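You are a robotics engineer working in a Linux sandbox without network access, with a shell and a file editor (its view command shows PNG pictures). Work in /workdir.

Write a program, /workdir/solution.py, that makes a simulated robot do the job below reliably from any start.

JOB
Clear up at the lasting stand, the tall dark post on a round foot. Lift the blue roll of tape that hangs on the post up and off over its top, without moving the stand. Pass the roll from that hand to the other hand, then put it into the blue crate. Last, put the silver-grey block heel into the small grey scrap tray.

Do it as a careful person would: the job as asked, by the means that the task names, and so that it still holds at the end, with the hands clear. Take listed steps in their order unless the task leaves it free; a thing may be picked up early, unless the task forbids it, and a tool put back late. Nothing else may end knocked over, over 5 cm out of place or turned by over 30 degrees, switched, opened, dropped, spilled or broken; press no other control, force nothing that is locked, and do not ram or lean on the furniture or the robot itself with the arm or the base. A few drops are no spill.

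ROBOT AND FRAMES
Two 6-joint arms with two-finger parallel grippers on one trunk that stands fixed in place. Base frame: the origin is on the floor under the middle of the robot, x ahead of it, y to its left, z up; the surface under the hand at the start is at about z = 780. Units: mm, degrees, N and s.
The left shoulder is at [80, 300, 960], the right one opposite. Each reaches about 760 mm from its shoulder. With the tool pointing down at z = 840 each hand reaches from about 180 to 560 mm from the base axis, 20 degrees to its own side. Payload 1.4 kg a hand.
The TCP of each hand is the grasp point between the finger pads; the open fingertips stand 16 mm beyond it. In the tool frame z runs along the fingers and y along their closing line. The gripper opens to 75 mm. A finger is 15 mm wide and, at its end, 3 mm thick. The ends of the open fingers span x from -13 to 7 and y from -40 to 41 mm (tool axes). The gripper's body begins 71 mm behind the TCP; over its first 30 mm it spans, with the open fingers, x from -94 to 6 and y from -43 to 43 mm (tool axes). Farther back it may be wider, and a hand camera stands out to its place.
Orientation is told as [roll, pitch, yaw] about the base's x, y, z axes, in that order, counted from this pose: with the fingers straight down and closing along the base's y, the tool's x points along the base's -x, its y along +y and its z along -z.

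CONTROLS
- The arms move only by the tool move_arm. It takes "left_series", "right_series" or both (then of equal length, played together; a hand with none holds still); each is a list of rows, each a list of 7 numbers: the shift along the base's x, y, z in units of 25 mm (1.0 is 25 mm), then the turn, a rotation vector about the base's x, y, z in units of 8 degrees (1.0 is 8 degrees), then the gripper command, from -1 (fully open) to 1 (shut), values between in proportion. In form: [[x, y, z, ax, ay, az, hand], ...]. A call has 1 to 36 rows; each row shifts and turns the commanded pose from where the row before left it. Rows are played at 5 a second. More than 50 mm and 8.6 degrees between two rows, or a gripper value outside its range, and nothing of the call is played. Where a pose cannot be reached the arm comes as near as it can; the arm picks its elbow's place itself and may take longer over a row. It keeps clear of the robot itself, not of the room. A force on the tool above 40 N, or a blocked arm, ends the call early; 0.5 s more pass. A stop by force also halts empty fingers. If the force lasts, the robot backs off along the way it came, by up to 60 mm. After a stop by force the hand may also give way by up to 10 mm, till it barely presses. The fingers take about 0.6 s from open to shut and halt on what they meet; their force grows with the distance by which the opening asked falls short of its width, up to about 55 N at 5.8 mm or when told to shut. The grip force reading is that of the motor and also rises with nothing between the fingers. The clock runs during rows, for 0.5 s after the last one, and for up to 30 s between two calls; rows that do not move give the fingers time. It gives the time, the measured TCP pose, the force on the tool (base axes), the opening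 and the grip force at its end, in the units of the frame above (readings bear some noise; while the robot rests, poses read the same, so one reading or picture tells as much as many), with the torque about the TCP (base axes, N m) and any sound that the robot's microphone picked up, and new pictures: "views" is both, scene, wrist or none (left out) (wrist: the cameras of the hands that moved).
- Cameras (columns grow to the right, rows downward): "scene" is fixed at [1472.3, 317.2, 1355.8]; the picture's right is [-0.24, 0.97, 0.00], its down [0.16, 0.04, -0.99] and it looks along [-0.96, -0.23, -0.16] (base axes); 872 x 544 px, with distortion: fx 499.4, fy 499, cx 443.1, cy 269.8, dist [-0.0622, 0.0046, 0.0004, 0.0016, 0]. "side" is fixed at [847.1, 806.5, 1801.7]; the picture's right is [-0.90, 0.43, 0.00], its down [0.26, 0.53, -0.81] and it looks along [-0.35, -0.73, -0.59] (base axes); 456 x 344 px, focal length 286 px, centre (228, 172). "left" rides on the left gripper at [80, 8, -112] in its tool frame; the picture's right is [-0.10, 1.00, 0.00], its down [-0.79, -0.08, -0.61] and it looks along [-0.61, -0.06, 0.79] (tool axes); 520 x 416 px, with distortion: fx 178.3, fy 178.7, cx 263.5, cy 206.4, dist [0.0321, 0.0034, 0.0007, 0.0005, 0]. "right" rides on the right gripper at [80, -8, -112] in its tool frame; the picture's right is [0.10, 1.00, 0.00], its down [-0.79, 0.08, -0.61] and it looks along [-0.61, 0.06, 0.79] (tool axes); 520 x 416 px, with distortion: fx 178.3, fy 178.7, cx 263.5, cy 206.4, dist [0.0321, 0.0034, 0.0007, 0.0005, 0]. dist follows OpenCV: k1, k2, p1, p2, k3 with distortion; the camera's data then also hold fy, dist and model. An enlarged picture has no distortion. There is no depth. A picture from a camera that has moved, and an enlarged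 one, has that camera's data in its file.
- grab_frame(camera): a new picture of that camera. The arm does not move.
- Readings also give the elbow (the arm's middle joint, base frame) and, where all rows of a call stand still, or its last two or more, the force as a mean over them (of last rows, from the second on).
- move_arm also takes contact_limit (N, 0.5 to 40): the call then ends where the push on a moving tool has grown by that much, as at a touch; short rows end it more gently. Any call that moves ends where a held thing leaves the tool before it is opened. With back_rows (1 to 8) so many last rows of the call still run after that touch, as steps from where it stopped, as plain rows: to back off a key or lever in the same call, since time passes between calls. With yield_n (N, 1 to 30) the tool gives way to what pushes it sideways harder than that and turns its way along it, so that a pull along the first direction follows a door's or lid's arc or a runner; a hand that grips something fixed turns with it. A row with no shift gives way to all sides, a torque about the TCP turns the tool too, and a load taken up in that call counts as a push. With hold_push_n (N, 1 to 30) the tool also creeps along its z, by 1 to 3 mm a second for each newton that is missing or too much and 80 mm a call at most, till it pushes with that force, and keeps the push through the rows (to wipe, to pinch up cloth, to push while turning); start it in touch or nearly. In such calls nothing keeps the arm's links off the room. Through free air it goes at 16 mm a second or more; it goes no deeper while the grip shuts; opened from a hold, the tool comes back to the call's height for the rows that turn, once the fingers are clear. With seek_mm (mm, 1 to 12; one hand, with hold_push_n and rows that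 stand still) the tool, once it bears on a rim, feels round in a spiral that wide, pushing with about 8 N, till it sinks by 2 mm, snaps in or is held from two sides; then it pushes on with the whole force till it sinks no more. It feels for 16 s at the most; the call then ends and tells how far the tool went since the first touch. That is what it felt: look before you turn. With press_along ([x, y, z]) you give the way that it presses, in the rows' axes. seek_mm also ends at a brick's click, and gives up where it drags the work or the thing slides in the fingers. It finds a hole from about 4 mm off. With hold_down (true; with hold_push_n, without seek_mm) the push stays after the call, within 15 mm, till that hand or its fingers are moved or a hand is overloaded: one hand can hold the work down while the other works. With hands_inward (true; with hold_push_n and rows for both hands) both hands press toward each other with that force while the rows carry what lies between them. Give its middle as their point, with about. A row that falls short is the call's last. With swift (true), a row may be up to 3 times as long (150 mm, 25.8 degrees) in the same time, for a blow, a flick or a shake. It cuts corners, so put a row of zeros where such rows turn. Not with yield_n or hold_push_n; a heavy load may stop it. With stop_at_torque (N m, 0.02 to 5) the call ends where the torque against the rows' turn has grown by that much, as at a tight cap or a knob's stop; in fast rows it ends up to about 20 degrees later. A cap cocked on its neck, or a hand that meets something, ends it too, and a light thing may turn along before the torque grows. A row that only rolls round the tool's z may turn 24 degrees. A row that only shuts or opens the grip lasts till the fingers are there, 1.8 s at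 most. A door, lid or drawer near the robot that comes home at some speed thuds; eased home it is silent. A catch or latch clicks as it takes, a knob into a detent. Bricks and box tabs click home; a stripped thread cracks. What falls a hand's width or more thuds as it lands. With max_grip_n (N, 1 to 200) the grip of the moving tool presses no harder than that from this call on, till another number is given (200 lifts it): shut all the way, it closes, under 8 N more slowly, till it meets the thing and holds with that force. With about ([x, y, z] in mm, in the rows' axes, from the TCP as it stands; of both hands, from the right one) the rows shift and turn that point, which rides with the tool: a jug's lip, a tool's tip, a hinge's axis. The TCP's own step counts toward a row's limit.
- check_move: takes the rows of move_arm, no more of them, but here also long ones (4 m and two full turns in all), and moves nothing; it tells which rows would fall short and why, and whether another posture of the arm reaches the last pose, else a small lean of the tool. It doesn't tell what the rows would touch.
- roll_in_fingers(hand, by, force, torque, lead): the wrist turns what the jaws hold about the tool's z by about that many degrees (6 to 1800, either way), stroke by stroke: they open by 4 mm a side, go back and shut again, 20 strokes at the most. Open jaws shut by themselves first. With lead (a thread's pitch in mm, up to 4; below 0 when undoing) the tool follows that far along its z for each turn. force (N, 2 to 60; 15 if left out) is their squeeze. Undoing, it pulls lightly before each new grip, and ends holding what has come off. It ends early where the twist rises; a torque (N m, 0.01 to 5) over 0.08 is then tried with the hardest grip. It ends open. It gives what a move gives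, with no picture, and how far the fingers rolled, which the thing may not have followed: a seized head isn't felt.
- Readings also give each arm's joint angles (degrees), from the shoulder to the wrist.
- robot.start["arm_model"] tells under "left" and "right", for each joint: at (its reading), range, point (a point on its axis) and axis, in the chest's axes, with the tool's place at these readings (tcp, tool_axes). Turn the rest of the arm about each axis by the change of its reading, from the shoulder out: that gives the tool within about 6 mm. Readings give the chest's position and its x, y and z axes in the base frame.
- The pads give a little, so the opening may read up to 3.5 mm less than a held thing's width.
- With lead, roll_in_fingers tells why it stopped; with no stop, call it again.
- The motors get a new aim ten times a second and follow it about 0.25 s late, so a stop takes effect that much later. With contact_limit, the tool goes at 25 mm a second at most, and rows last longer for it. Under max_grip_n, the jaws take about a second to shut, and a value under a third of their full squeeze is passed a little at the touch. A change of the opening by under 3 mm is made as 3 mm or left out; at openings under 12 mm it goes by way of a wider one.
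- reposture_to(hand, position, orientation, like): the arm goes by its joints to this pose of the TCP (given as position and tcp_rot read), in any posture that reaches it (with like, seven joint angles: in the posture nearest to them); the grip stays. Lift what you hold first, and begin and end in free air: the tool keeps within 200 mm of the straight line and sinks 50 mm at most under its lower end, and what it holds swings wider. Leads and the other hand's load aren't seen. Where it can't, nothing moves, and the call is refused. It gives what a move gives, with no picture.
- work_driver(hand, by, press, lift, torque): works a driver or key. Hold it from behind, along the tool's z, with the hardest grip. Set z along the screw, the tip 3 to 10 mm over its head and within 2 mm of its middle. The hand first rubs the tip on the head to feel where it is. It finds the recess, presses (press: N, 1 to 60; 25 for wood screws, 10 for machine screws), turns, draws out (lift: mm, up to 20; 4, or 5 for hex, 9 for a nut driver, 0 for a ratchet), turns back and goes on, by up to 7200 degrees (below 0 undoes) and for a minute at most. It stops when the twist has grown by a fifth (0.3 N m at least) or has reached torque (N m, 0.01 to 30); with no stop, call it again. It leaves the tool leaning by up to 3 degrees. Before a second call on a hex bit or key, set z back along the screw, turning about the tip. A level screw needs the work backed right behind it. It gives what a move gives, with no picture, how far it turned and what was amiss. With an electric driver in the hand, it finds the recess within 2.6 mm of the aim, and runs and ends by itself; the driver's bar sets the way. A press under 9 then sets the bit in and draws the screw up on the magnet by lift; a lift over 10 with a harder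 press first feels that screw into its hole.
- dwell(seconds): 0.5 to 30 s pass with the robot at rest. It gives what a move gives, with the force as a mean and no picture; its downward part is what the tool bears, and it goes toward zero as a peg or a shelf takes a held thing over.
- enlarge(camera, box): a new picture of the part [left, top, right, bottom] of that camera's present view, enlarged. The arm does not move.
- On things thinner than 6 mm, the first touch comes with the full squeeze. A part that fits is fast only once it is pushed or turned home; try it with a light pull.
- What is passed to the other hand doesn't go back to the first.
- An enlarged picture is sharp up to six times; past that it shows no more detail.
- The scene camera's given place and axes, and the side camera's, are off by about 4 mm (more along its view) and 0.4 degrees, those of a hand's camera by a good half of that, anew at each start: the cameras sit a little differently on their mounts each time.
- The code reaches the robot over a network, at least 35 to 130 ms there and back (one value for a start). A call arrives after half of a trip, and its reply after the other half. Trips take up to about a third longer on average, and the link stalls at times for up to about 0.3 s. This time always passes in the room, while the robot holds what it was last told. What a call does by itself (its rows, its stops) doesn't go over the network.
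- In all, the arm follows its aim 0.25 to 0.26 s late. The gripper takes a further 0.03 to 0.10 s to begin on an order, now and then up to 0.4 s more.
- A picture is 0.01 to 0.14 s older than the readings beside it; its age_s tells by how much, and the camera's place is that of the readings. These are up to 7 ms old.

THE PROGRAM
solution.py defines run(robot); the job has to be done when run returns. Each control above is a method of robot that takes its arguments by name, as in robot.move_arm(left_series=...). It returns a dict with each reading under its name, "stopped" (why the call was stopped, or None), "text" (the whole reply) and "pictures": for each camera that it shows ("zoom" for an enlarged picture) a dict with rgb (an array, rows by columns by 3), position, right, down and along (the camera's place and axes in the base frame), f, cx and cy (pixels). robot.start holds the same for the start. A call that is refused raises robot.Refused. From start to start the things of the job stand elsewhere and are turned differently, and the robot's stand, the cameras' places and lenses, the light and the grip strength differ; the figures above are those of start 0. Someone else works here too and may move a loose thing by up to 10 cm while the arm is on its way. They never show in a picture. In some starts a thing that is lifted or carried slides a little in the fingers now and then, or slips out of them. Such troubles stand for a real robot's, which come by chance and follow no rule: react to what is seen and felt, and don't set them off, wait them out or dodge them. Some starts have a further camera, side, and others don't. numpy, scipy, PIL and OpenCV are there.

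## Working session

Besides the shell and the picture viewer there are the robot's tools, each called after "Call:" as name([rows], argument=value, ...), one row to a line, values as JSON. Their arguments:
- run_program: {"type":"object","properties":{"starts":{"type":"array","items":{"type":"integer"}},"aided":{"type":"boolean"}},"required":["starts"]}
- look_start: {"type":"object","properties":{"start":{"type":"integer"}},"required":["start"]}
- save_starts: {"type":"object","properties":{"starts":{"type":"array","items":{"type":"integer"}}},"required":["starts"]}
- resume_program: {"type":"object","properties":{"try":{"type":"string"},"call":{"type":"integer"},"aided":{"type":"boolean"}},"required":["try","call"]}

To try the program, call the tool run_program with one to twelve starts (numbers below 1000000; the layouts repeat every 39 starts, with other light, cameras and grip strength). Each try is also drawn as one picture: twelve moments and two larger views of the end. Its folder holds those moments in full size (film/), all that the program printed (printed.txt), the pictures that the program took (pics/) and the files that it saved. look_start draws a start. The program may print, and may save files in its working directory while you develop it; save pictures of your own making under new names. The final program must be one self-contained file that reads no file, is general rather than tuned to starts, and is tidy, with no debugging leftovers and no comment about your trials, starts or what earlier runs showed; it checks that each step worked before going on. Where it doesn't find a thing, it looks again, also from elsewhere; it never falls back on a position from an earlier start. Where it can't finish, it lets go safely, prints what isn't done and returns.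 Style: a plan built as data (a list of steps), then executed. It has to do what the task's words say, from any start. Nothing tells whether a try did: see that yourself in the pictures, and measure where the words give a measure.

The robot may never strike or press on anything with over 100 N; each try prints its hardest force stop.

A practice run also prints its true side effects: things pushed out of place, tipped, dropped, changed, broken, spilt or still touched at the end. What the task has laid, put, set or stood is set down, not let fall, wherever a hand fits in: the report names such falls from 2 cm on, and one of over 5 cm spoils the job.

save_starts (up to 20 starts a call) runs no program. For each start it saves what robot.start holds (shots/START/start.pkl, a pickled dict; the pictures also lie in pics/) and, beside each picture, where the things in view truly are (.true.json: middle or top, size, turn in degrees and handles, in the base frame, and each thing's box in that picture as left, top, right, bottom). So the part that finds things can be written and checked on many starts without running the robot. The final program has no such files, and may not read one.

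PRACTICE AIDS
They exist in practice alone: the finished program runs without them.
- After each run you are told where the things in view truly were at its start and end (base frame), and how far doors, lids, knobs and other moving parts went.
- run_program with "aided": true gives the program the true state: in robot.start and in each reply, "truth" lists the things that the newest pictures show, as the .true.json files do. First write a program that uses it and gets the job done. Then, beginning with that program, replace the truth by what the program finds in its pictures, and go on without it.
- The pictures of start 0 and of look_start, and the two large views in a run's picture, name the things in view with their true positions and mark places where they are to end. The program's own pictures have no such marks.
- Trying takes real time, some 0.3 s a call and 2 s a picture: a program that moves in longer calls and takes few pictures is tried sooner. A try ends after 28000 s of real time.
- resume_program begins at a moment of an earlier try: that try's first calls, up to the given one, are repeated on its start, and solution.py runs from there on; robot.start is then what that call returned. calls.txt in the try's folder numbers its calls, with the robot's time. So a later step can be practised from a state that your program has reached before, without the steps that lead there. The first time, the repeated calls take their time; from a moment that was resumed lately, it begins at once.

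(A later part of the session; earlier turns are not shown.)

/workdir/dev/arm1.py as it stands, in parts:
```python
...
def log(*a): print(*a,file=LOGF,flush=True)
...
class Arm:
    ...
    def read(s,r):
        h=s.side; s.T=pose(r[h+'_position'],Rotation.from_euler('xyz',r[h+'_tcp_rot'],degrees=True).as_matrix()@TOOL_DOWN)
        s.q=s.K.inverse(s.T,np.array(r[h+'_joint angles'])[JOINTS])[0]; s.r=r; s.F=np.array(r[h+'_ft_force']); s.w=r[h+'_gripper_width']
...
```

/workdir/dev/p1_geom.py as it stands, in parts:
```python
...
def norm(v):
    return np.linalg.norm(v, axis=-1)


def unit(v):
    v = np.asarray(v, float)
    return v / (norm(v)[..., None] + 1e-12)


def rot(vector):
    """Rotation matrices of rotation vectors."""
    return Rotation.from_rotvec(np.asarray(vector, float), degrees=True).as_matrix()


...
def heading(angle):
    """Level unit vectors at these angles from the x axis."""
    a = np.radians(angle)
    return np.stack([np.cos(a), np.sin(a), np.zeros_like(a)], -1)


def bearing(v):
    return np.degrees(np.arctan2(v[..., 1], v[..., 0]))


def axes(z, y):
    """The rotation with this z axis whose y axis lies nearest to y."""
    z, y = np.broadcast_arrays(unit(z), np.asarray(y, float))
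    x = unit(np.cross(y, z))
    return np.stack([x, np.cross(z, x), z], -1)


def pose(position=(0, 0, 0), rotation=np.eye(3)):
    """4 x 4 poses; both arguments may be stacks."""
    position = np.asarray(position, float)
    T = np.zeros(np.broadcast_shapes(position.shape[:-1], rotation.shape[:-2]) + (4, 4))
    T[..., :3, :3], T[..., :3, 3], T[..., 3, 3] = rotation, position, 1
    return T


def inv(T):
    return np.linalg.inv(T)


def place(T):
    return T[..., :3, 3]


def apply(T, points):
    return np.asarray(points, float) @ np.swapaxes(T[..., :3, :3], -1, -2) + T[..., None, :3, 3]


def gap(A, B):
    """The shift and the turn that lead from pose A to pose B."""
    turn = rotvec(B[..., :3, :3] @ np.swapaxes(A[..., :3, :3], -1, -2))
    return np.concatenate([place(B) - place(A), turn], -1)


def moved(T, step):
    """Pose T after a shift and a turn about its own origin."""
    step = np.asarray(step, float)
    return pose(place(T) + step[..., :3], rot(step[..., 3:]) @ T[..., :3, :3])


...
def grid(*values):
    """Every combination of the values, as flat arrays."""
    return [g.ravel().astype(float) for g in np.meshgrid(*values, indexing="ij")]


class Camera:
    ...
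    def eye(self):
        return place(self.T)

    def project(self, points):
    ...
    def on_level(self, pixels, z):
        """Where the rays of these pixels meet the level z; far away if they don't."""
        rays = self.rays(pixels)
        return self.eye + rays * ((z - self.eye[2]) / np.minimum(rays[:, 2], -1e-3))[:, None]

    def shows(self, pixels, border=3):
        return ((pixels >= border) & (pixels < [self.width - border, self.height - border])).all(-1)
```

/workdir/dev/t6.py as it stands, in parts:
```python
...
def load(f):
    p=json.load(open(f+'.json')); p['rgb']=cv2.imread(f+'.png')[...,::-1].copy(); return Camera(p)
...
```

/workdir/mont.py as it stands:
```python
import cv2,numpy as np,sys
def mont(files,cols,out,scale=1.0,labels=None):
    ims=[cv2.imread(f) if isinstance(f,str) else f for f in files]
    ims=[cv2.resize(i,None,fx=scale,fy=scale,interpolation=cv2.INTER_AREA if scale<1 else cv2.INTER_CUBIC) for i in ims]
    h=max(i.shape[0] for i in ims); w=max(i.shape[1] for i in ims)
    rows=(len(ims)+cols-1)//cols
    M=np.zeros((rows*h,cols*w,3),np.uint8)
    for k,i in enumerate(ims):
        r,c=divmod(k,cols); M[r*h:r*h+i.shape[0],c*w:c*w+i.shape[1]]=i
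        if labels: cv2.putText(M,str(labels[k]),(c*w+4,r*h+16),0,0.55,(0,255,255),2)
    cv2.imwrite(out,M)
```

View /workdir/v/a.png

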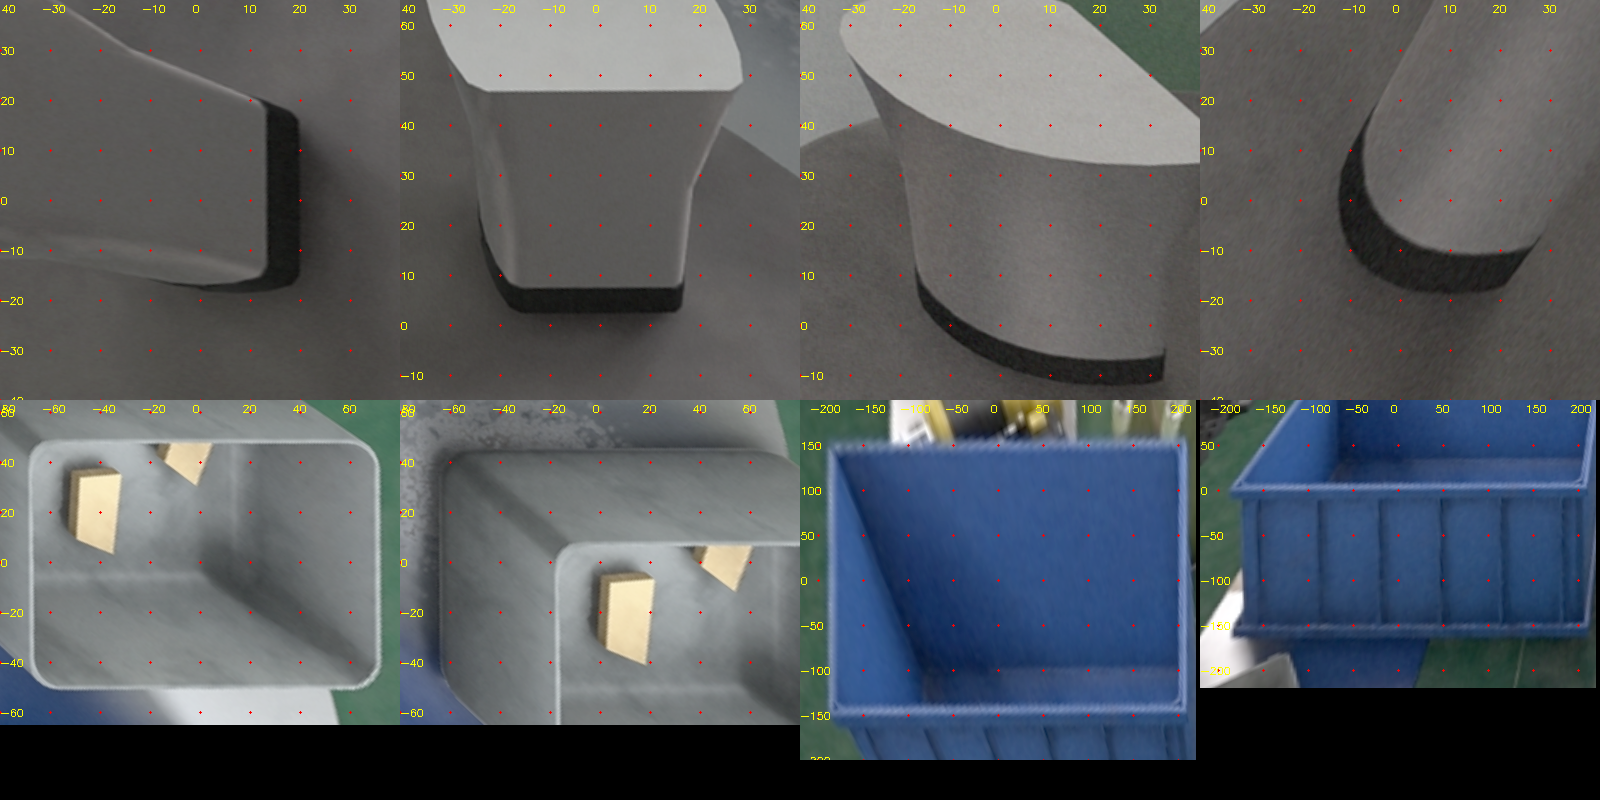

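```bash
cd /workdir/dev; cat > p3_vis.py <<'E'
# ---------------------------------------------------------------- the things' shapes

class Shape:
    """A surface through copies of a convex outline, listed counter-clockwise and from its underside up.

    Each level is (x scale, y scale, x shift, z). `creases` are the levels that show as lines,
    `rim` is the level that the thing is searched by, and `blue` tells which edges to match it to.
    """

    def __init__(self, outline, levels, spacing, creases=(), rim=None, blue=False):
        levels = np.array(levels, float)
        flat = np.asarray(outline) * levels[:, None, :2] + levels[:, None, 2:3] * [1, 0]
        self.grid = V = np.concatenate([flat, np.broadcast_to(levels[:, None, 3:], flat.shape[:2] + (1,))], -1)
        W = np.roll(V, -1, 1)
        self.corners = np.stack([V[:-1], W[:-1], W[1:], V[1:]], 2)
        self.middles = self.corners.mean(2)
        self.normals = unit(np.cross(W[1:] - V[:-1], V[1:] - W[:-1]))
        self.creases = np.isin(np.arange(len(V)), creases)[:, None]
        self.spacing, self.rim, self.blue = spacing, rim, blue
        self.radius = norm(V).max()

    def dots(self, starts, ends):
        """Evenly spaced points on line pieces, with the index of each one's piece."""
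        run = np.concatenate([[0], np.cumsum(norm(ends - starts))])
        at = np.arange(self.spacing / 2, run[-1], self.spacing)
        k = np.searchsorted(run, at) - 1
        return starts[k] + unit(ends - starts)[k] * (at - run[k])[:, None], k

    def lines(self, eye):
        """Points on the lines seen from the eye, their directions, and the way off the surface there."""
        V, W = self.grid, np.roll(self.grid, -1, 1)
        front = ((eye - self.middles) * self.normals).sum(-1) > 0
        below, above = np.pad(front, ((1, 0), (0, 0))), np.pad(front, ((0, 1), (0, 0)))
        level = (below != above) | (self.creases & below)
        upright = front != np.roll(front, 1, 1)
        padded = np.pad(self.middles, ((1, 1), (0, 0), (0, 0)))
        faces = np.concatenate([np.where(below[..., None], padded[:-1], padded[1:])[level],
                                np.where(front[..., None], self.middles, np.roll(self.middles, 1, 1))[upright]])
        starts, ends = np.concatenate([V[level], V[:-1][upright]]), np.concatenate([W[level], V[1:][upright]])
        points, k = self.dots(starts, ends)
        seen = ~self.hides(eye, points, front)
        return points[seen], unit(ends - starts)[k][seen], unit(points - faces[k])[seen]

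    def hides(self, eye, points, front):
        corners, normals = self.corners[front] - eye, self.normals[front]
        rays = unit(points - eye)
        sides = np.cross(np.roll(corners, -1, 1), corners)
        within = (rays @ sides.reshape(-1, 3).T).reshape(len(rays), len(corners), 4).min(-1) >= 0
        reach = (corners[:, 0] * normals).sum(-1) / np.minimum(rays @ normals.T, -1e-9)
        return (within & (reach < norm(points - eye)[:, None] - 6)).any(1)


def circle(sides=60):
    return heading(np.arange(sides) * 360 / sides)[:, :2]


def rounded_box(length, width, corner):
    return np.concatenate([(np.array([length, width]) / 2 - corner) * np.sign(heading(a + 45.0)[:2])
                           + corner * heading(a + np.linspace(0, 90, 5))[:, :2] for a in range(0, 360, 90)])


def turned(profile):
    return [(r, r, 0, z) for r, z in profile]


ROLL_RADIUS, ROLL_HOLE, ROLL_WIDTH = 56.0, 38.0, 25.0
CAP_HEIGHT, PIN_HEIGHT = 30.0, 34.0
CRATE_SIZE, TRAY_SIZE, HEEL_SIZE = (400.0, 300.0, 170.0), (140.0, 100.0, 40.0), (56.0, 60.0, 50.0)
HEEL_SIDE = np.array([(28, 24), (25.5, 27.5), (17, 29.3), (7, 30), (-2, 29.3), (-10, 27.4), (-16.5, 24.3),
                      (-22, 19.8), (-25.5, 14.3), (-27.6, 7.5), (-28.3, 0)])

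# The origins: the roll's middle, the top of the post's cap, the middle of the others' tops.
ROLL = Shape(circle(), turned([(41, -12.5), (56, -12.5), (56, 12.5), (41, 12.5)]), 2.0, blue=True)
POST = Shape(circle(), turned([(16.5, -170), (16.5, -30), (19.5, -30), (22.5, -22), (24.5, -12), (25, -1),
                               (24, 0), (4.5, 0), (4.5, 32), (3, 34), (0, 34)]), 2.0, creases=[2])
CRATE = Shape(rounded_box(400, 300, 6), [(0.99, 0.99, 0, -170), (0.99, 0.99, 0, -158), (0.965, 0.955, 0, -158),
                                         (0.98, 0.975, 0, -14), (1, 1, 0, -14), (1, 1, 0, 0), (0, 0, 0, 0)],
              6.0, rim=5, blue=True)
TRAY = Shape(rounded_box(140, 100, 12), [(0.93, 0.9, 0, -39), (1, 1, 0, 0), (0.968, 0.956, 0, 0), (0, 0, 0, 0)],
             3.0, creases=[1, 2], rim=1)
HEEL = Shape(np.concatenate([HEEL_SIDE, HEEL_SIDE[-2::-1] * [1, -1]]),
             [(0, 0, 3.7, -50), (0.6, 0.6, 3.7, -50), (0.61, 0.61, 3.7, -45), (0.7, 0.7, 3.2, -21), (1, 1, 0, 0),
              (0, 0, 0, 0)], 2.0, creases=[1, 2, 4], rim=4)


# ---------------------------------------------------------------- finding shapes in pictures

Fit = namedtuple("Fit", "T score info")


def sample(image, pixels):
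    u, v = np.moveaxis(pixels.astype(np.float32), -1, 0)
    return cv2.remap(image, u.copy(), v.copy(), cv2.INTER_LINEAR, borderMode=cv2.BORDER_REPLICATE)


def blue_mask(rgb):
    red, green, blue = np.moveaxis(cv2.GaussianBlur(rgb.astype(np.float32), (0, 0), 1.0), -1, 0)
    mask = (blue - red > 0.25 * (blue + red + 12)) & (blue - green > 0.1 * (blue + green + 12))
    return cv2.morphologyEx(mask.astype(np.uint8), cv2.MORPH_OPEN, np.ones((2, 2), np.uint8))


def blue_edges(rgb):
    """Points on the border of what is blue, to a fraction of a pixel, and their outward normals."""
    mask = blue_mask(rgb)
    contours = [c[:, 0] for c in cv2.findContours(mask, cv2.RETR_LIST, cv2.CHAIN_APPROX_NONE)[0] if len(c) > 20]
    points = np.concatenate(contours + [[[0, 0]]])
    soft = cv2.GaussianBlur(mask.astype(np.float32), (0, 0), 2)
    normals = -unit(np.stack([cv2.Sobel(soft, -1, *d)[points[:, 1], points[:, 0]] for d in ((1, 0), (0, 1))], -1))
    colours = sample(rgb.astype(np.float32), points[:, None] + np.arange(-3, 4.1, 0.25)[:, None] * normals[:, None])
    inner, outer = colours[:, :4].mean(1, keepdims=True), colours[:, -4:].mean(1, keepdims=True)
    share = ((colours - outer) * (inner - outer)).sum(-1) / (((inner - outer) ** 2).sum(-1) + 1)
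    return points + (np.clip(share, 0, 1).sum(1) / 4 - 3.125)[:, None] * normals, normals


def all_edges(rgb):
    """Points where the colour changes, to a fraction of a pixel, each once for either way of its normal."""
    soft = np.sqrt(cv2.GaussianBlur(rgb.astype(np.float32), (0, 0), 1.1) + 4)
    gx, gy = (cv2.Sobel(soft, -1, *d) / 8 for d in ((1, 0), (0, 1)))
    xx, yy, xy = (gx * gx).mean(-1), (gy * gy).mean(-1), (gx * gy).mean(-1)
    strength = np.sqrt(xx + yy)
    v, u = np.nonzero(strength > max(0.05, 2.5 * np.median(strength)))
    normals = heading(np.degrees(np.arctan2(2 * xy[v, u], xx[v, u] - yy[v, u])) / 2)[:, :2]
    points = np.column_stack([u, v]).astype(float)
    before, at, after = (map_coordinates(strength, (points + s * normals)[:, ::-1].T, order=1, mode="nearest")
                         for s in (-1, 0, 1))
    peak = (at > before) & (at >= after)
    points = (points + normals * (0.5 * (after - before) / (2 * at - before - after + 1e-9))[:, None])[peak]
    return np.concatenate([points, points]), np.concatenate([normals[peak], -normals[peak]])


class View(Camera):
    """A picture in which shapes can be searched and fitted."""

    def __init__(self, picture):
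        super().__init__(picture)
        self.known_edges = {}

    def edges(self, shape):
        if shape.blue not in self.known_edges:
            points, normals = (blue_edges if shape.blue else all_edges)(self.rgb)
            inside = self.shows(points)
            points = np.concatenate([points[inside], [[-1e4, -1e4]]])
            self.known_edges[shape.blue] = points, np.concatenate([normals[inside], [[1, 0]]]), {}
        return self.known_edges[shape.blue]

    def match(self, shape, T, reach):
        """The shape's lines at this pose, and how far each of their points is from a like edge, in pixels."""
        local, along, off = shape.lines(apply(inv(T), [self.eye])[0])
        points = apply(T, local)
        pixels = self.project(points)
        normals = unit(self.project(apply(T, local + 0.2 * along)) - pixels)[:, ::-1] * [1, -1]
        flip = ((self.project(apply(T, local + 0.2 * off)) - pixels) * normals).sum(1) < 0
        normals[flip] *= -1
        edge_points, edge_normals, trees = self.edges(shape)
        lever = 6 if reach < 3 else 20 if reach < 10 else 60
        if lever not in trees:
            trees[lever] = cKDTree(np.column_stack([edge_points, lever * edge_normals]))
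        k = trees[lever].query(np.column_stack([pixels, lever * normals]))[1]
        offset = edge_points[k] - pixels
        across = (offset * normals).sum(1)
        unlike = (edge_normals[k] * normals).sum(1) < (0.9 if reach < 3 else 0.7)
        distance = np.where(unlike, 1e3, np.maximum(np.abs(across), norm(offset) - 1.5))
        seen = self.shows(pixels)
        return points[seen], normals[seen], across[seen], distance[seen], len(points)

    def fit(self, shape, T, spread, reach):
        """Pull a pose onto the edges. It is trusted within `spread` (mm and degrees, per axis), and its lines
        may be `reach` mm off. The score is the share of its lines that end up on edges."""
        start, prior = T, 1 / np.asarray(spread, float) ** 2
        pixels = reach * self.f / norm(place(T) - self.eye)
        info = np.zeros((6, 6))
        for scale in np.concatenate([np.geomspace(max(pixels, 1.5), 1.5, 10), [1, 1, 1]]):
            points, normals, across, distance, _ = self.match(shape, T, scale)
            swings = np.radians(np.cross(np.eye(3)[:, None], points - place(T)))
            nudges = np.concatenate([np.broadcast_to(np.eye(3)[:, None], swings.shape), swings])
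            J = ((self.project(points + 0.05 * nudges) - self.project(points)) * normals).sum(-1).T / 0.05
            weight = 1 / (1 + (distance / scale) ** 2) ** 2 * 60 / (len(points) + 1) / scale
            info = J.T @ (J * weight[:, None])
            T = moved(T, np.linalg.solve(info + np.diag(prior), J.T @ (weight * across) - prior * gap(start, T)))
        *_, distance, count = self.match(shape, T, 1)
        return Fit(T, np.exp(-(distance / 1.6) ** 2).sum() / max(len(distance), 0.75 * count, 1), info)

    def level_guesses(self, shape, middle, radius, count):
        """Likely poses of a level shape whose rim lies within `radius` of `middle`, at its height."""
        cell, bins = shape.spacing, 16
        rim = shape.grid[shape.rim]
        dots, piece = shape.dots(rim, np.roll(rim, -1, 0))
        dots, slopes = dots[::2], bearing(np.roll(rim, -1, 0) - rim)[piece][::2]
        half, pad = int(radius / cell), int(norm(rim).max() / cell) + 2
        points, normals, _ = self.edges(shape)
        flat = self.on_level(points, middle[2])
        slope = bearing(self.on_level(points + normals[:, ::-1] * [-1, 1], middle[2]) - flat)
        cells = np.rint((flat - middle)[:, :2] / cell).astype(int) + half + pad
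        size = 2 * (half + pad) + 1
        inside = ((cells >= 0) & (cells < size)).all(1)
        maps = np.ones((bins, size, size), np.uint8)
        for nudge in (-0.5, 0.5):
            maps[np.rint(slope[inside] * bins / 180 + nudge).astype(int) % bins, cells[inside, 0], cells[inside, 1]] = 0
        maps = np.exp(-np.minimum([cv2.distanceTransform(m, cv2.DIST_L2, 3) for m in maps], 9) ** 2 / 4)
        maps -= 0.7 * maps.mean(0)
        yaws = np.arange(0, 360 if shape is HEEL else 180, np.degrees(2 * cell / norm(rim).max()))
        scores = np.zeros((len(yaws), 2 * half + 1, 2 * half + 1), np.float32)
        for score, yaw in zip(scores, yaws):
            shifts = np.rint(dots @ rot(yaw * Z).T / cell).astype(int) + pad
            for (i, j, _), b in zip(shifts, np.rint((slopes + yaw) * bins / 180).astype(int) % bins):
                score += maps[b, i:i + 2 * half + 1, j:j + 2 * half + 1]
        guesses = []
        for _ in range(count):
            y, i, j = np.unravel_index(scores.argmax(), scores.shape)
            guesses.append(pose(middle + cell * np.array([i - half, j - half, 0]), rot(yaws[y] * Z)))
            alike = np.abs((yaws - yaws[y] + 90) % 180 - 90) < 25
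            scores[alike, max(i - 6, 0):i + 7, max(j - 6, 0):j + 7] = -np.inf
        return guesses

    def roll_guesses(self, blob):
        """Poses of the roll that could make this patch of blue pixels."""
        rays = self.rays(cv2.convexHull(blob)[:, 0])
        a, b = np.unravel_index((rays @ rays.T).argmin(), (len(rays),) * 2)
        toward, long = unit(rays[a] + rays[b]), unit(rays[a] - rays[b])
        short = np.cross(toward, long)
        distance = 2 * (ROLL_RADIUS + 1) / norm(rays[a] - rays[b])
        middle = self.eye + distance * unit(toward + short * ((rays @ short).max() + (rays @ short).min()) / 2)
        tilts, leans = grid([-70, -45, -25, -8, 8, 25, 45, 70], [-10, 10])
        return pose(middle, axes(rot(leans[:, None] * toward) @ rot(tilts[:, None] * long) @ short, long))


E
cat > util.py <<'E'
for f in ('p1_geom','p2_kin','p3_vis'): exec(open('/workdir/dev/'+f+'.py').read())
import pickle,glob,sys,json,time
sys.path.append('/workdir')
from mont import mont
np.set_printoptions(precision=1,suppress=True,linewidth=170)
N0=unit([-.451,-.481,.752])
def draw(v,shape,T,img=None,col=(0,255,255),r=12):
    img=v.rgb[...,::-1].copy() if img is None else img
    P,_,_,d,_=v.match(shape,T,1)
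    for u,k in zip(v.project(P),d): cv2.circle(img,(int(u[0]*16),int(u[1]*16)),r,col if k<1.6 else (0,0,255),-1,cv2.LINE_AA,4)
    return img
def truths(things):
    T={t['name']:t for t in things}; o={}
    for k,n,dz in (('crate','last crate',85),('tray','scrap tray',20),('heel','block heel',25),('post','lasting stand',265)):
        if n in T: o[k]=pose(np.array(T[n]['centre'])+[0,0,dz],rot(T[n]['yaw']*Z))
    if 'masking tape' in T: o['ring']=pose(T['masking tape']['centre'],axes(N0,X))
    return o
def shot_truth(s): return truths([t for f in glob.glob(f'/workdir/shots/{s}/pics/*.true.json') for t in json.load(open(f))['things']])
E
cat > t8.py <<'E'
from util import *
ims=[]
for s in range(40):
    st=pickle.load(open(f'../shots/{s}/start.pkl','rb')); G=shot_truth(s); v=View(st['pictures']['scene']); t=time.time()
    gs=v.level_guesses(CRATE,np.array([600,0,950.]),600,8); t1=time.time()
    F=sorted([v.fit(CRATE,g,[30,30,8,.7,.7,8],15) for g in gs],key=lambda f:-f.score); d=gap(G['crate'],F[0].T); d[5]=(d[5]+90)%180-90
    wrong=[f.score for f in F if norm(place(f.T)-place(F[0].T))>30]
    print(s,d,'%.2f %.2f'%(F[0].score,max(wrong+[0])),end=' | ' if s%2==0 else '\n')
    ims.append((F[0].score,draw(v,CRATE,F[0].T,r=20)))
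print(t1-t,time.time()-t1)
ims.sort(key=lambda a:a[0]); mont([i[1] for i in ims[:6]],3,'../v/a.png',.65)
E
python3 t8.py
```

```text
0 [-6.6  1.9 -0.4  0.1  0.2 -0.2] 0.65 0.27 | 1 [ 1.4 -0.8 -2.4 -0.2  0.1  0.1] 0.58 0.27
2 [ 1.2 -3.4  3.6 -0.1 -0.3  0.2] 0.63 0.30 | 3 [ -3.2   7.3 -10.   -0.1  -0.2  -0. ] 0.57 0.31
4 [-1.   0.6  5.7 -0.   0.1 -0.3] 0.58 0.26 | 5 [-4.9 -1.4  6.4 -0.3 -0.2  0.9] 0.52 0.25
6 [-6.9 -0.6  2.5  0.1  0.2  0.3] 0.65 0.26 | 7 [-3.3 -6.  -6.8 -0.3 -0.1  0.2] 0.60 0.29
8 [ 7.1  2.3 -7.2  0.2  0.4 -0. ] 0.46 0.22 | 9 [-3.8  6.4  1.5 -0.2  0.4 -0.3] 0.56 0.31
10 [-5.   4.   5.7 -0.7 -0.4  0.9] 0.48 0.20 | 11 [-9.2 -3.1 -6.2 -0.1  0.3  0.3] 0.56 0.31
12 [ 5.8 -1.2 -9.8  0.2  0.   0.3] 0.60 0.26 | 13 [-3.9 -5.1 -0.4 -0.6 -0.1  0.9] 0.49 0.20
14 [ 3.9 17.   0.7 -0.4 -0.3  1. ] 0.62 0.30 | 15 [11.7  4.3  1.6 -0.1 -0.2  0.5] 0.54 0.28
16 [-11.4   2.   -8.4  -0.2  -0.3   1. ] 0.53 0.20 | 17 [-11.7   3.8   0.6   0.2  -0.1  -0. ] 0.61 0.28
18 [ 3.9  9.6 -4.  -0.2  0.3  0.1] 0.42 0.20 | 19 [-0.1  2.9 -1.6 -0.6 -0.3  0.4] 0.47 0.24
20 [ -7.1  -9.  -10.9   0.1  -0.3   0.4] 0.36 0.20 | 21 [ 1.9  2.9  5.4 -0.6 -0.6  0.7] 0.74 0.31
22 [-15.    4.5  -1.7  -0.1   0.8   0.1] 0.51 0.23 | 23 [-2.2  0.2 -4.4 -0.2  0.  -0.1] 0.62 0.30
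24 [21.9 -3.7  0.2  0.1  0.   1. ] 0.37 0.17 | 25 [ 1.1  9.   7.  -1.  -0.5  1.5] 0.56 0.29
26 [  2.9  -6.7 -12.4  -0.8  -0.4   0.7] 0.46 0.20 | 27 [-5.   6.1  6.6 -0.4 -0.   0.7] 0.49 0.35
28 [-10.4   8.1  -2.5  -0.2  -0.3  -0.2] 0.63 0.28 | 29 [-6.2  8.5 -6.2  0.4  0.1 -0.2] 0.50 0.31
30 [-9.1  2.3 -5.1 -0.6 -0.5 -0.9] 0.48 0.33 | 31 [ 3.2 -3.3 -3.3 -0.4 -0.2  0.8] 0.67 0.37
32 [ 5.9  4.8  0.4 -0.6 -0.1 -0.7] 0.50 0.27 | 33 [-5.5 -0.5 -1.7  0.   0.5  0.1] 0.64 0.35
34 [-0.4  4.4  6.7 -0.  -0.3 -0.2] 0.50 0.23 | 35 [ 2.2  2.  -4.8 -0.2  0.1 -0.1] 0.64 0.26
36 [-9.8  4.3 -1.1 -0.2 -0.2  0.4] 0.51 0.25 | 37 [-6.9 12.   5.3 -0.4  0.1  0.1] 0.50 0.23
38 [-5.8 -4.7  1.6  0.   0.1  0.4] 0.58 0.29 | 39 [-2.7 -0.6 -2.3  0.  -0.2 -0.3] 0.52 0.29
0.08288431167602539 0.3685941696166992
```

View /workdir/v/a.png

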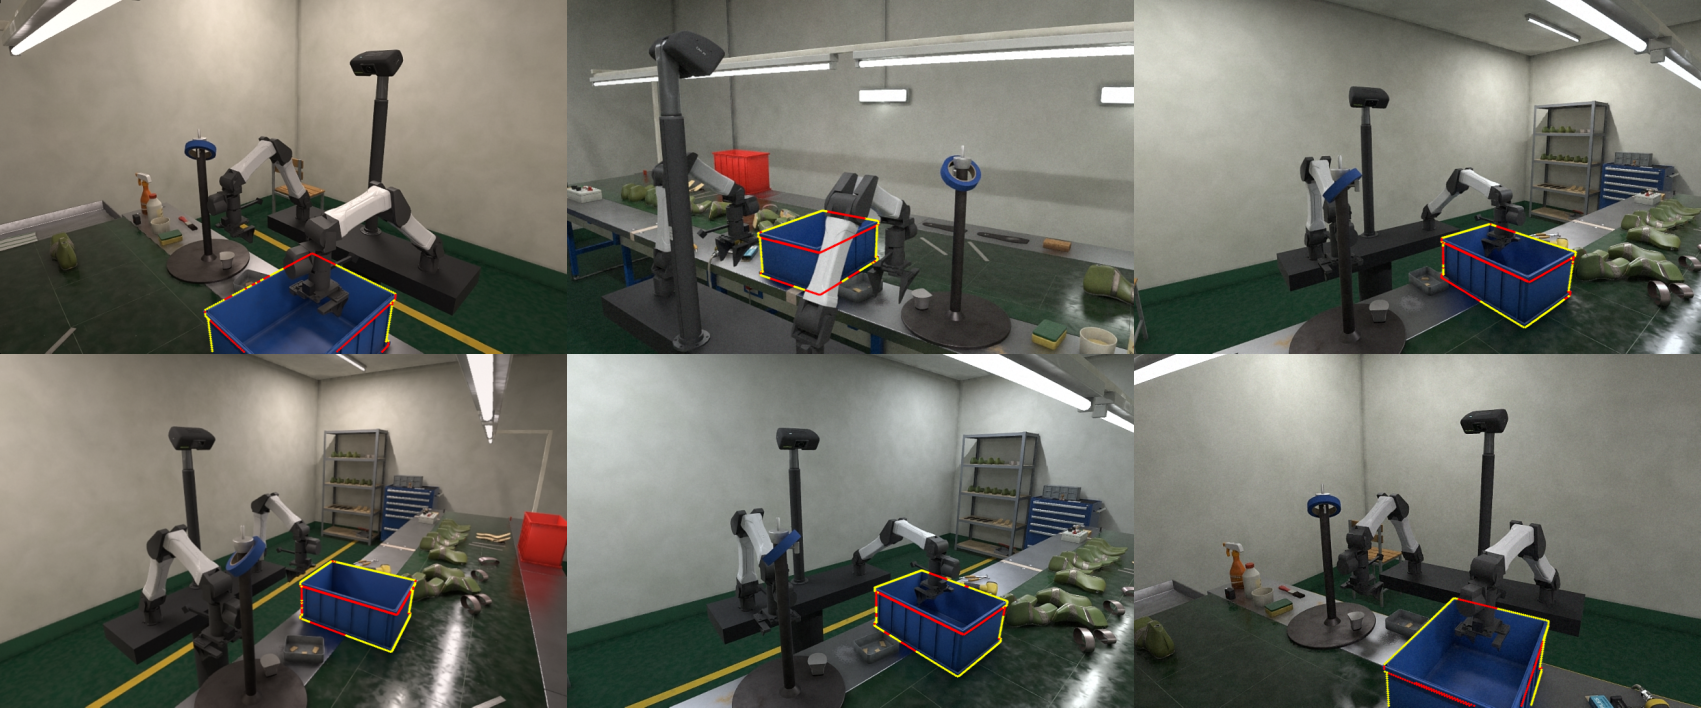

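```bash
cd /workdir/dev; python3 - <<'E'
s=open('p3_vis.py').read()
s=s.replace('''        """Points on the lines seen from the eye, their directions, and the way off the surface there."""''','''        """Points on the lines seen from the eye, their directions, and the way across them, off the surface."""''')
s=s.replace('''        seen = ~self.hides(eye, points, front)
        return points[seen], unit(ends - starts)[k][seen], unit(points - faces[k])[seen]

    def hides(self, eye, points, front):
''','''        along = unit(ends - starts)[k]
        off = unit(np.cross(along, points - eye))
        off *= np.sign(((points - faces[k]) * off).sum(1))[:, None]
        seen = self.depth(eye, points, front) > norm(points - eye) - 6
        if self.blue:  # blue before blue makes no border
            seen &= np.isinf(self.depth(eye, points + 0.5 * off, front))
        return points[seen], along[seen], off[seen]

    def depth(self, eye, points, front):
        """How far from the eye the rays through these points first meet one of the front faces."""
''')
s=s.replace('''        return (within & (reach < norm(points - eye)[:, None] - 6)).any(1)
''','''        return np.where(within, reach, np.inf).min(1, initial=np.inf)
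''')
s=s.replace('''    def roll_guesses(self, blob):''','''    def blue_patches(self):
        contours = cv2.findContours(blue_mask(self.rgb), cv2.RETR_EXTERNAL, cv2.CHAIN_APPROX_SIMPLE)[0]
        return [c for c in contours if cv2.contourArea(c) > 40]

    def roll_guesses(self, blob):''')
open('p3_vis.py','w').write(s)
E
cat > t9.py <<'E'
from util import *
o=[]
for s in range(40):
    st=pickle.load(open(f'../shots/{s}/start.pkl','rb')); G=shot_truth(s); v=View(st['pictures']['scene']); t=time.time()
    F=[]
    for b in v.blue_patches():
        gs=v.roll_guesses(b); c=place(gs[0])
        if 200<c[0]<900 and abs(c[1])<800 and 760<c[2]<1500: F+=[v.fit(ROLL,g,[40,40,40,30,30,30],15) for g in gs]
    F.sort(key=lambda f:-f.score); d=place(F[0].T)-place(G['ring'])
    o.append('%d:%d %.0f %.0f %.2f'%(s,len(F)//16,norm(d),np.degrees(np.arccos(abs(F[0].T[:3,2]@N0))),F[0].score))
print(' | '.join(o),time.time()-t)
ims=[]
for f in sorted(glob.glob('../runs/00[78]*/log.pkl')):
    L=pickle.load(open(f,'rb')); G=truths(L[0]['start']['truth']+L[-1]['truth']); print(f)
    for l in L:
        if l['tag'] in('heel','tray'):
            sh=HEEL if l['tag']=='heel' else TRAY; T=G[l['tag']]; o=''
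            for k in ('full','zoom'):
                v=View(l[k]); t=time.time(); gs=v.level_guesses(sh,place(T)+[30,-40,0],250 if k=='full' else 130,6)
                F=sorted([v.fit(sh,g,[20,20,8,1.5,1.5,15],6) for g in gs],key=lambda f:-f.score); d=gap(T,F[0].T)
                wrong=[f.score for f in F if norm(place(f.T)-place(F[0].T))>20]
                o+=f' {k} {d} %.2f %.2f'%(F[0].score,max(wrong+[0]))
            print(l['tag'],l['cam'][:2],o); ims.append((F[0].score,draw(v,sh,F[0].T)))
ims.sort(key=lambda a:a[0]); mont([cv2.resize(i[1],(520,int(520*i[1].shape[0]/i[1].shape[1]))) for i in ims[:6]+ims[-2:]],4,'../v/a.png',.8)
E
python3 t9.py
```

```text
0:1 9 1 0.70 | 1:1 9 0 0.65 | 2:1 10 0 0.70 | 3:1 17 0 0.66 | 4:1 8 0 0.69 | 5:1 23 1 0.70 | 6:1 12 0 0.68 | 7:1 11 0 0.68 | 8:1 7 0 0.93 | 9:1 17 1 0.59 | 10:3 13 6 0.61 | 11:1 11 5 0.79 | 12:1 21 1 0.69 | 13:1 21 0 0.67 | 14:1 15 2 0.69 | 15:4 9 1 0.67 | 16:5 403 48 0.82 | 17:1 30 1 0.68 | 18:1 9 4 0.58 | 19:1 11 1 0.71 | 20:1 34 2 0.58 | 21:1 9 2 0.64 | 22:1 15 0 0.63 | 23:1 10 2 0.65 | 24:1 16 1 0.78 | 25:1 22 0 0.66 | 26:5 739 51 0.67 | 27:1 21 0 0.69 | 28:1 16 0 0.70 | 29:1 19 0 0.61 | 30:1 29 1 0.62 | 31:1 15 1 0.62 | 32:1 5 0 0.65 | 33:1 20 2 0.62 | 34:2 40 0 0.69 | 35:1 4 0 0.75 | 36:1 19 1 0.68 | 37:1 32 1 0.64 | 38:1 15 1 0.69 | 39:1 9 2 0.64 0.7644569873809814
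../runs/007_start0/log.pkl
heel sc  full [-2.6  3.8  0.5  0.1  0.8 -0.5] 0.86 0.48 zoom [ 0.4  5.8  2.3  0.6  0.3 -0.3] 0.78 0.31
tray sc  full [  12.6    6.8    9.2   -2.7    1.  -180. ] 0.84 0.64 zoom [  0.5   3.9   2.9   0.1  -0.4 179.2] 0.84 0.44
heel ri  full [ 4.6  7.4  9.7  1.1 -1.9 -0.9] 0.81 0.64 zoom [ 4.5  7.3  9.2  1.4 -0.4  0. ] 0.83 0.00
heel ri  full [ 7.2  4.7  8.3  1.1 -1.5  0.7] 0.74 0.61 zoom [ 7.3  4.7  8.1  1.  -0.6  0.2] 0.76 0.23
heel ri  full [-0.8  6.7  6.1  1.5 -0.9  1.6] 0.90 0.54 zoom [ 0.   6.7  5.3  1.4 -0.5  0.3] 0.81 0.22
heel ri  full [-1.6  8.1  7.8  1.3 -1.2  2. ] 0.93 0.44 zoom [-0.4  7.8  6.8  1.3 -0.8 -0.1] 0.75 0.30
tray ri  full [  20.6   36.5   -1.8   -0.8   -2.1 -179.7] 0.62 0.58 zoom [  -1.6    6.4    9.3    0.7    1.4 -179.2] 0.65 0.48
tray ri  full [   7.3   22.6    3.4   -0.2    1.6 -178.6] 0.62 0.47 zoom [ -0.1  17.3   7.3  -0.5  -1.4 179.2] 0.60 0.45
../runs/008_start25/log.pkl
heel sc  full [-8.3  1.   1.3 -0.6  0.2 -0.9] 0.83 0.43 zoom [-3.7  5.2  5.3  0.3  0.3 -0.4] 0.79 0.24
tray sc  full [122.1  -2.7   0.5  -0.4  -0.2 -72.9] 0.54 0.51 zoom [-3.9  1.5  4.5  1.9 -0.5 -3.1] 0.46 0.22
heel ri  full [-2.4  3.4 -1.2  1.4 -0.  -0.2] 0.89 0.39 zoom [-1.6  3.  -2.4  1.2  1.2 -0.4] 0.85 0.00
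heel ri  full [ 1.5  2.6 -3.8  0.9 -0.8  0.3] 0.81 0.51 zoom [ 0.1  2.3 -1.6  1.2  1.1 -0.2] 0.83 0.00
heel ri  full [-0.9  6.  -1.5  1.   0.5 -0. ] 0.93 0.49 zoom [ 0.2  5.2 -2.7  1.3  0.9  0. ] 0.75 0.17
heel ri  full [ 0.4  5.8 -1.9  1.1  0.9 -0.3] 0.92 0.36 zoom [ 0.8  4.8 -2.9  1.7  0.9  0.3] 0.79 0.33
tray ri  full [-13.4 -16.4   2.    0.3   0.   -0.7] 0.60 0.60 zoom [-5.1  4.2 -1.   0.2 -0.6 -2.1] 0.49 0.46
tray ri  full [ 0.2  8.1 -0.7  1.4 -1.  -2.2] 0.70 0.56 zoom [-1.3  3.   2.2  0.1 -0.3 -0. ] 0.58 0.39
../runs/008_start35/log.pkl
heel sc  full [ 6.7  4.3  0.9 -0.1  0.6 -0.9] 0.91 0.54 zoom [ 6.6  4.5  1.   0.1  0.  -0.3] 0.75 0.35
tray sc  full [  7.2   3.2  -1.    2.3   0.8 179.7] 0.77 0.66 zoom [  7.7   2.8   0.3  -0.4   0.3 179.5] 0.80 0.53
heel ri  full [-9.7 -2.7 -6.2  0.8  0.8  0.6] 0.91 0.48 zoom [-9.8 -2.9 -6.5  0.2  3.3  0.1] 0.82 0.00
heel ri  full [-13.1   0.4  -5.5   0.1   1.   -0.4] 0.92 0.47 zoom [-12.3  -0.1  -7.4   0.4   3.6   0.5] 0.83 0.00
heel ri  full [-5.  -3.  -1.9  0.4  2.5  1.1] 0.93 0.45 zoom [-4.4 -3.  -2.7 -0.3  3.4 -0. ] 0.81 0.16
heel ri  full [-7.1 -1.1 -4.9  0.   2.4 -1. ] 0.95 0.53 zoom [-6.4 -2.3 -6.   0.6  2.6  1.1] 0.75 0.17
tray ri  full [ -16.9   -6.8   -2.7    2.9   -0.9 -179.6] 0.58 0.46 zoom [  -5.2   -3.9   -5.6   -3.8   -1.8 -178.3] 0.58 0.41
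tray ri  full [  -4.8   -7.9   -1.3   -1.4    0.5 -179.1] 0.77 0.52 zoom [ -2.2 -10.1  -3.2   3.   -0.2 179.5] 0.69 0.47
```

View /workdir/v/a.png

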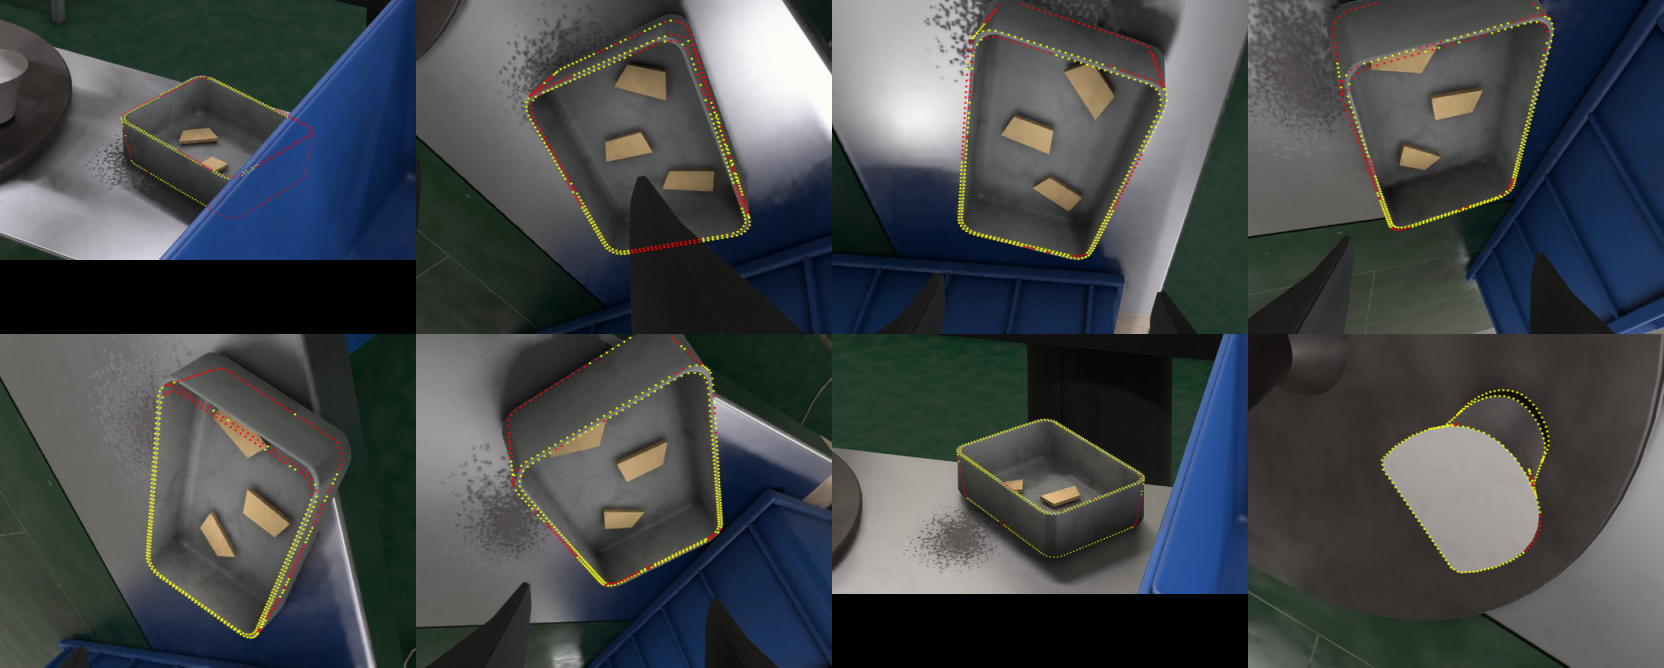

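```bash
cd /workdir/dev; python3 - <<'E'
s=open('p3_vis.py').read()
s=s.replace('''    `rim` is the level that the thing is searched by, and `blue` tells which edges to match it to.
''','''    `rim` is the level where its well-lit top begins, and `blue` tells which edges to match it to.
''')
s=s.replace('''        self.spacing, self.rim, self.blue = spacing, rim, blue
''','''        self.dimming = np.zeros((len(V), 1))  # 1 where a crease leads off the top, -1 where onto it
        if rim is not None:
            self.dimming[rim:rim + 2, 0] = -1, 1
        self.spacing, self.rim, self.blue = spacing, rim, blue
''')
s=s.replace('''        """Points on the lines seen from the eye, their directions, and the way across them, off the surface."""''','''        """Points on the lines seen from the eye, the ways along and across them, and their dimming."""''')
s=s.replace('''        points, k = self.dots(starts, ends)
''','''        dimming = np.concatenate([(self.dimming * (below & above))[level], np.zeros(upright.sum())])
        points, k = self.dots(starts, ends)
''')
s=s.replace("return points[seen], along[seen], off[seen]","return points[seen], along[seen], off[seen], dimming[k][seen]")
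s=s.replace('''    return points + (np.clip(share, 0, 1).sum(1) / 4 - 3.125)[:, None] * normals, normals
''','''    points = points + (np.clip(share, 0, 1).sum(1) / 4 - 3.125)[:, None] * normals
    return np.column_stack([points, normals, np.zeros(len(points))])
''')
s=s.replace('''    return np.concatenate([points, points]), np.concatenate([normals[peak], -normals[peak]])
''','''    dimming = -np.sign(gx[v, u].sum(1) * normals[:, 0] + gy[v, u].sum(1) * normals[:, 1])
    edges = np.column_stack([points, normals[peak], dimming[peak]])
    return np.concatenate([edges, edges * [1, 1, -1, -1, -1]])
''')
s=s.replace('''            points, normals = (blue_edges if shape.blue else all_edges)(self.rgb)
            inside = self.shows(points)
            points = np.concatenate([points[inside], [[-1e4, -1e4]]])
            self.known_edges[shape.blue] = points, np.concatenate([normals[inside], [[1, 0]]]), {}
''','''            edges = (blue_edges if shape.blue else all_edges)(self.rgb)
            never_empty = np.concatenate([edges[self.shows(edges[:, :2])], [[-1e3, -1e3, 1, 0, 0]]])
            self.known_edges[shape.blue] = never_empty, {}
''')
s=s.replace('''    def edges(self, shape):
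''','''    def edges(self, shape):
        """Rows of pixel (2), normal (2) and dimming along the normal, with a store for their search trees."""
''')
s=s.replace("local, along, off = shape.lines","local, along, off, dimming = shape.lines")
s=s.replace('''        edge_points, edge_normals, trees = self.edges(shape)
''','''        edges, trees = self.edges(shape)
''')
s=s.replace('''cKDTree(np.column_stack([edge_points, lever * edge_normals]))
        k = trees[lever].query(np.column_stack([pixels, lever * normals]))[1]
        offset = edge_points[k] - pixels
''','''cKDTree(edges * [1, 1, lever, lever, lever / 2])
        nearest = edges[trees[lever].query(np.column_stack([pixels, lever * normals, lever / 2 * dimming]))[1]]
        offset = nearest[:, :2] - pixels
''')
s=s.replace("unlike = (edge_normals[k] * normals).sum(1) < (0.9 if reach < 3 else 0.7)","unlike = ((nearest[:, 2:4] * normals).sum(1) < (0.9 if reach < 3 else 0.7)) | (nearest[:, 4] * dimming < 0)")
s=s.replace('''        points, normals, _ = self.edges(shape)
''','''        points, normals, _ = np.split(self.edges(shape)[0], [2, 4], 1)
''')
open('p3_vis.py','w').write(s)
E
cat > t10.py <<'E'
from util import *
V=[];R=[]
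for f in sorted(glob.glob('../runs/00[78]*/log.pkl')):
    L=pickle.load(open(f,'rb')); G=truths(L[0]['start']['truth']+L[-1]['truth'])
    V+=[(View(l['zoom']),G['tray']) for l in L if l['tag']=='tray']
    R+=[(View(l['zoom']),G) for l in L if l['tag']=='ring' and l['cam']!='left']
def mk(bx,by,c,t): return Shape(rounded_box(140, 100, c), [(1-bx/70,1-by/50, 0, -39), (1, 1, 0, 0), (1-t/70, 1-t/50, 0, 0), (0, 0, 0, 0)],3.0, creases=[1, 2], rim=1)
Ts=[]
for v,T in V:
    gs=[g for dz in (-8,0,8) for g in v.level_guesses(TRAY,place(T)+[30,-40,dz],130,3)]
    F=sorted([v.fit(TRAY,g,[20,20,8,2.5,2.5,15],6) for g in gs],key=lambda f:-f.score); print(gap(T,F[0].T),np.array([f.score*100 for f in F])); Ts.append(F[0].T)
for par in ((5,5,12,2.2),(4,4,12,2.2),(3,3,12,2.2),(2,2,12,2.2),(3,3,10,2.2),(3,3,14,2.2),(3,3,12,1.8),(3,3,12,2.6)):
    sh=mk(*par); print(par,np.array([100*v.fit(sh,T,[20,20,8,2.5,2.5,15],3).score for (v,_),T in zip(V,Ts)]))
ims=[]
for v,G in R:
    b=max(v.blue_patches(),key=cv2.contourArea); F=max([v.fit(ROLL,g,[40,40,40,30,30,30],15) for g in v.roll_guesses(b)],key=lambda f:f.score)
    P=max([v.fit(POST,pose(place(F.T)+[0,0,dz]),[12,12,20,2,2,1],12) for dz in (30,45,60)],key=lambda f:f.score)
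    print('%.2f %.2f'%(F.score,P.score),place(P.T)-place(F.T),np.degrees(P.T[:2,2]),end=' | ')
    ims.append((P.score,draw(v,POST,P.T)))
ims.sort(key=lambda a:a[0]); mont([cv2.resize(i[1],(520,int(520*i[1].shape[0]/i[1].shape[1]))) for i in ims[:3]+ims[-1:]],4,'../v/a.png',.8)
E
python3 t10.py
```

```text
[ -0.1   3.8   2.6   0.2  -0.4 179.2] [84.5 83.9 83.4 43.9 42.  34.6 25.9 23.8 23.8]
[  -0.7    8.7    8.2    2.9    2.1 -179.8] [74.5 72.8 52.5 48.4 39.5 39.1 38.9 36.4 32. ]
[ -3.4  14.2   8.8  -0.8  -3.6 179.8] [75.1 59.5 55.4 48.4 43.8 43.4 39.2 29.1 16.4]
[-19.6  -8.   -6.4   1.3   0.6  -2. ] [46.9 46.2 43.3 28.8 19.5 19.1 17.2 14.7 14. ]
[-3.1  4.1 -1.6  0.8  0.4 -0.5] [64.3 63.9 61.5 36.9 36.3 33.6 33.3 31.3 23.4]
[-1.2  4.9  0.3  1.5  0.2 -0.7] [67.5 56.5 56.2 37.4 36.5 33.9 28.4 27.3 26.9]
[  7.5   2.7   0.2  -0.4   0.4 179.5] [80.5 80.2 80.2 47.8 47.7 44.5 35.  34.8 34. ]
[  -4.    -2.4   -8.1   -2.9   -0.5 -179.6] [77.9 77.4 61.3 56.7 41.1 34.  30.8 24.9 21.3]
[  0.   -9.9  -5.3   2.6   2.2 180. ] [84.1 84.  49.  47.7 44.9 35.6 27.5 25.3 24.9]
(5, 5, 12, 2.2) [85.  74.1 75.  46.9 64.8 68.4 80.6 78.4 84. ]
(4, 4, 12, 2.2) [86.1 74.1 75.1 47.  63.6 68.6 82.6 78.1 82.5]
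(3, 3, 12, 2.2) [87.4 74.2 76.1 49.3 60.3 74.5 80.1 78.5 84.1]
(2, 2, 12, 2.2) [81.9 76.2 80.2 49.5 68.6 75.9 81.3 79.8 83.6]
(3, 3, 10, 2.2) [88.2 75.7 76.5 48.8 61.3 74.9 80.5 80.2 83.7]
(3, 3, 14, 2.2) [83.3 70.  72.8 47.9 56.7 69.3 75.5 74.1 79.8]
(3, 3, 12, 1.8) [85.6 77.7 74.3 49.4 62.1 75.9 84.6 81.4 84.8]
(3, 3, 12, 2.6) [83.4 69.  70.9 46.9 58.2 67.5 68.7 70.2 74.9]
0.87 0.61 [ 5.1 -0.2 45.5] [0.6 0.1] | 0.76 0.72 [-0.8 -5.5 45.1] [-1.4 -1.2] | 0.80 0.65 [-1.2 -2.6 44.8] [-2.7 -0. ] | 0.79 0.66 [-1.2 -2.7 46.5] [-1.8  1.1] | 0.73 0.69 [ 0.2 -4.6 45.5] [-2.3  0.6] | 0.79 0.66 [-1.4 -1.4 46.2] [-0.7  2.8] | 0.77 0.57 [ 8.   2.8 52.3] [-3.2  0.1] | 0.73 0.66 [ 0.7 -7.8 47.7] [-1.5 -1. ] | 0.86 0.63 [-2.7 -5.7 44.1] [1.9 1.8] | 0.74 0.74 [ 0.5 -5.7 45.1] [-0.1 -0.8] | 0.81 0.66 [ 0.3 -3.5 44.7] [-1.4 -0.4] | 0.79 0.65 [ 1.6 -3.2 47. ] [-0.1  0.8] | 0.70 0.69 [ 2.1 -5.2 45.5] [-0.6  0.6] | 0.66 0.67 [ 4.9 -1.8 48.4] [0.5 0.9] | 0.96 0.66 [ 2.1 -6.9 46.6] [ 0.3 -0. ] | 0.73 0.72 [ 1.8 -4.6 45.7] [0.  0.7] | 0.88 0.63 [ 0.5 -2.9 44.9] [0.9 0.9] | 0.53 0.69 [ 4.5 -5.2 46.5] [ 1.6 -0.8] | 0.72 0.62 [ 3.3 -4.5 45.5] [1.2 1.2] | 0.81 0.70 [ 0.3 -4.1 44.7] [-0.1 -0.4] | 0.73 0.58 [ 3.6 -4.  46.7] [2.1 0.2] | 0.72 0.67 [ 4.4 -5.8 45.1] [1.3 0.5] | 0.78 0.55 [ 5.2 -3.7 47.8] [ 1.8 -0.5] | 0.59 0.69 [ 7.3 -2.7 48.6] [ 1.3 -0. ] | 
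```

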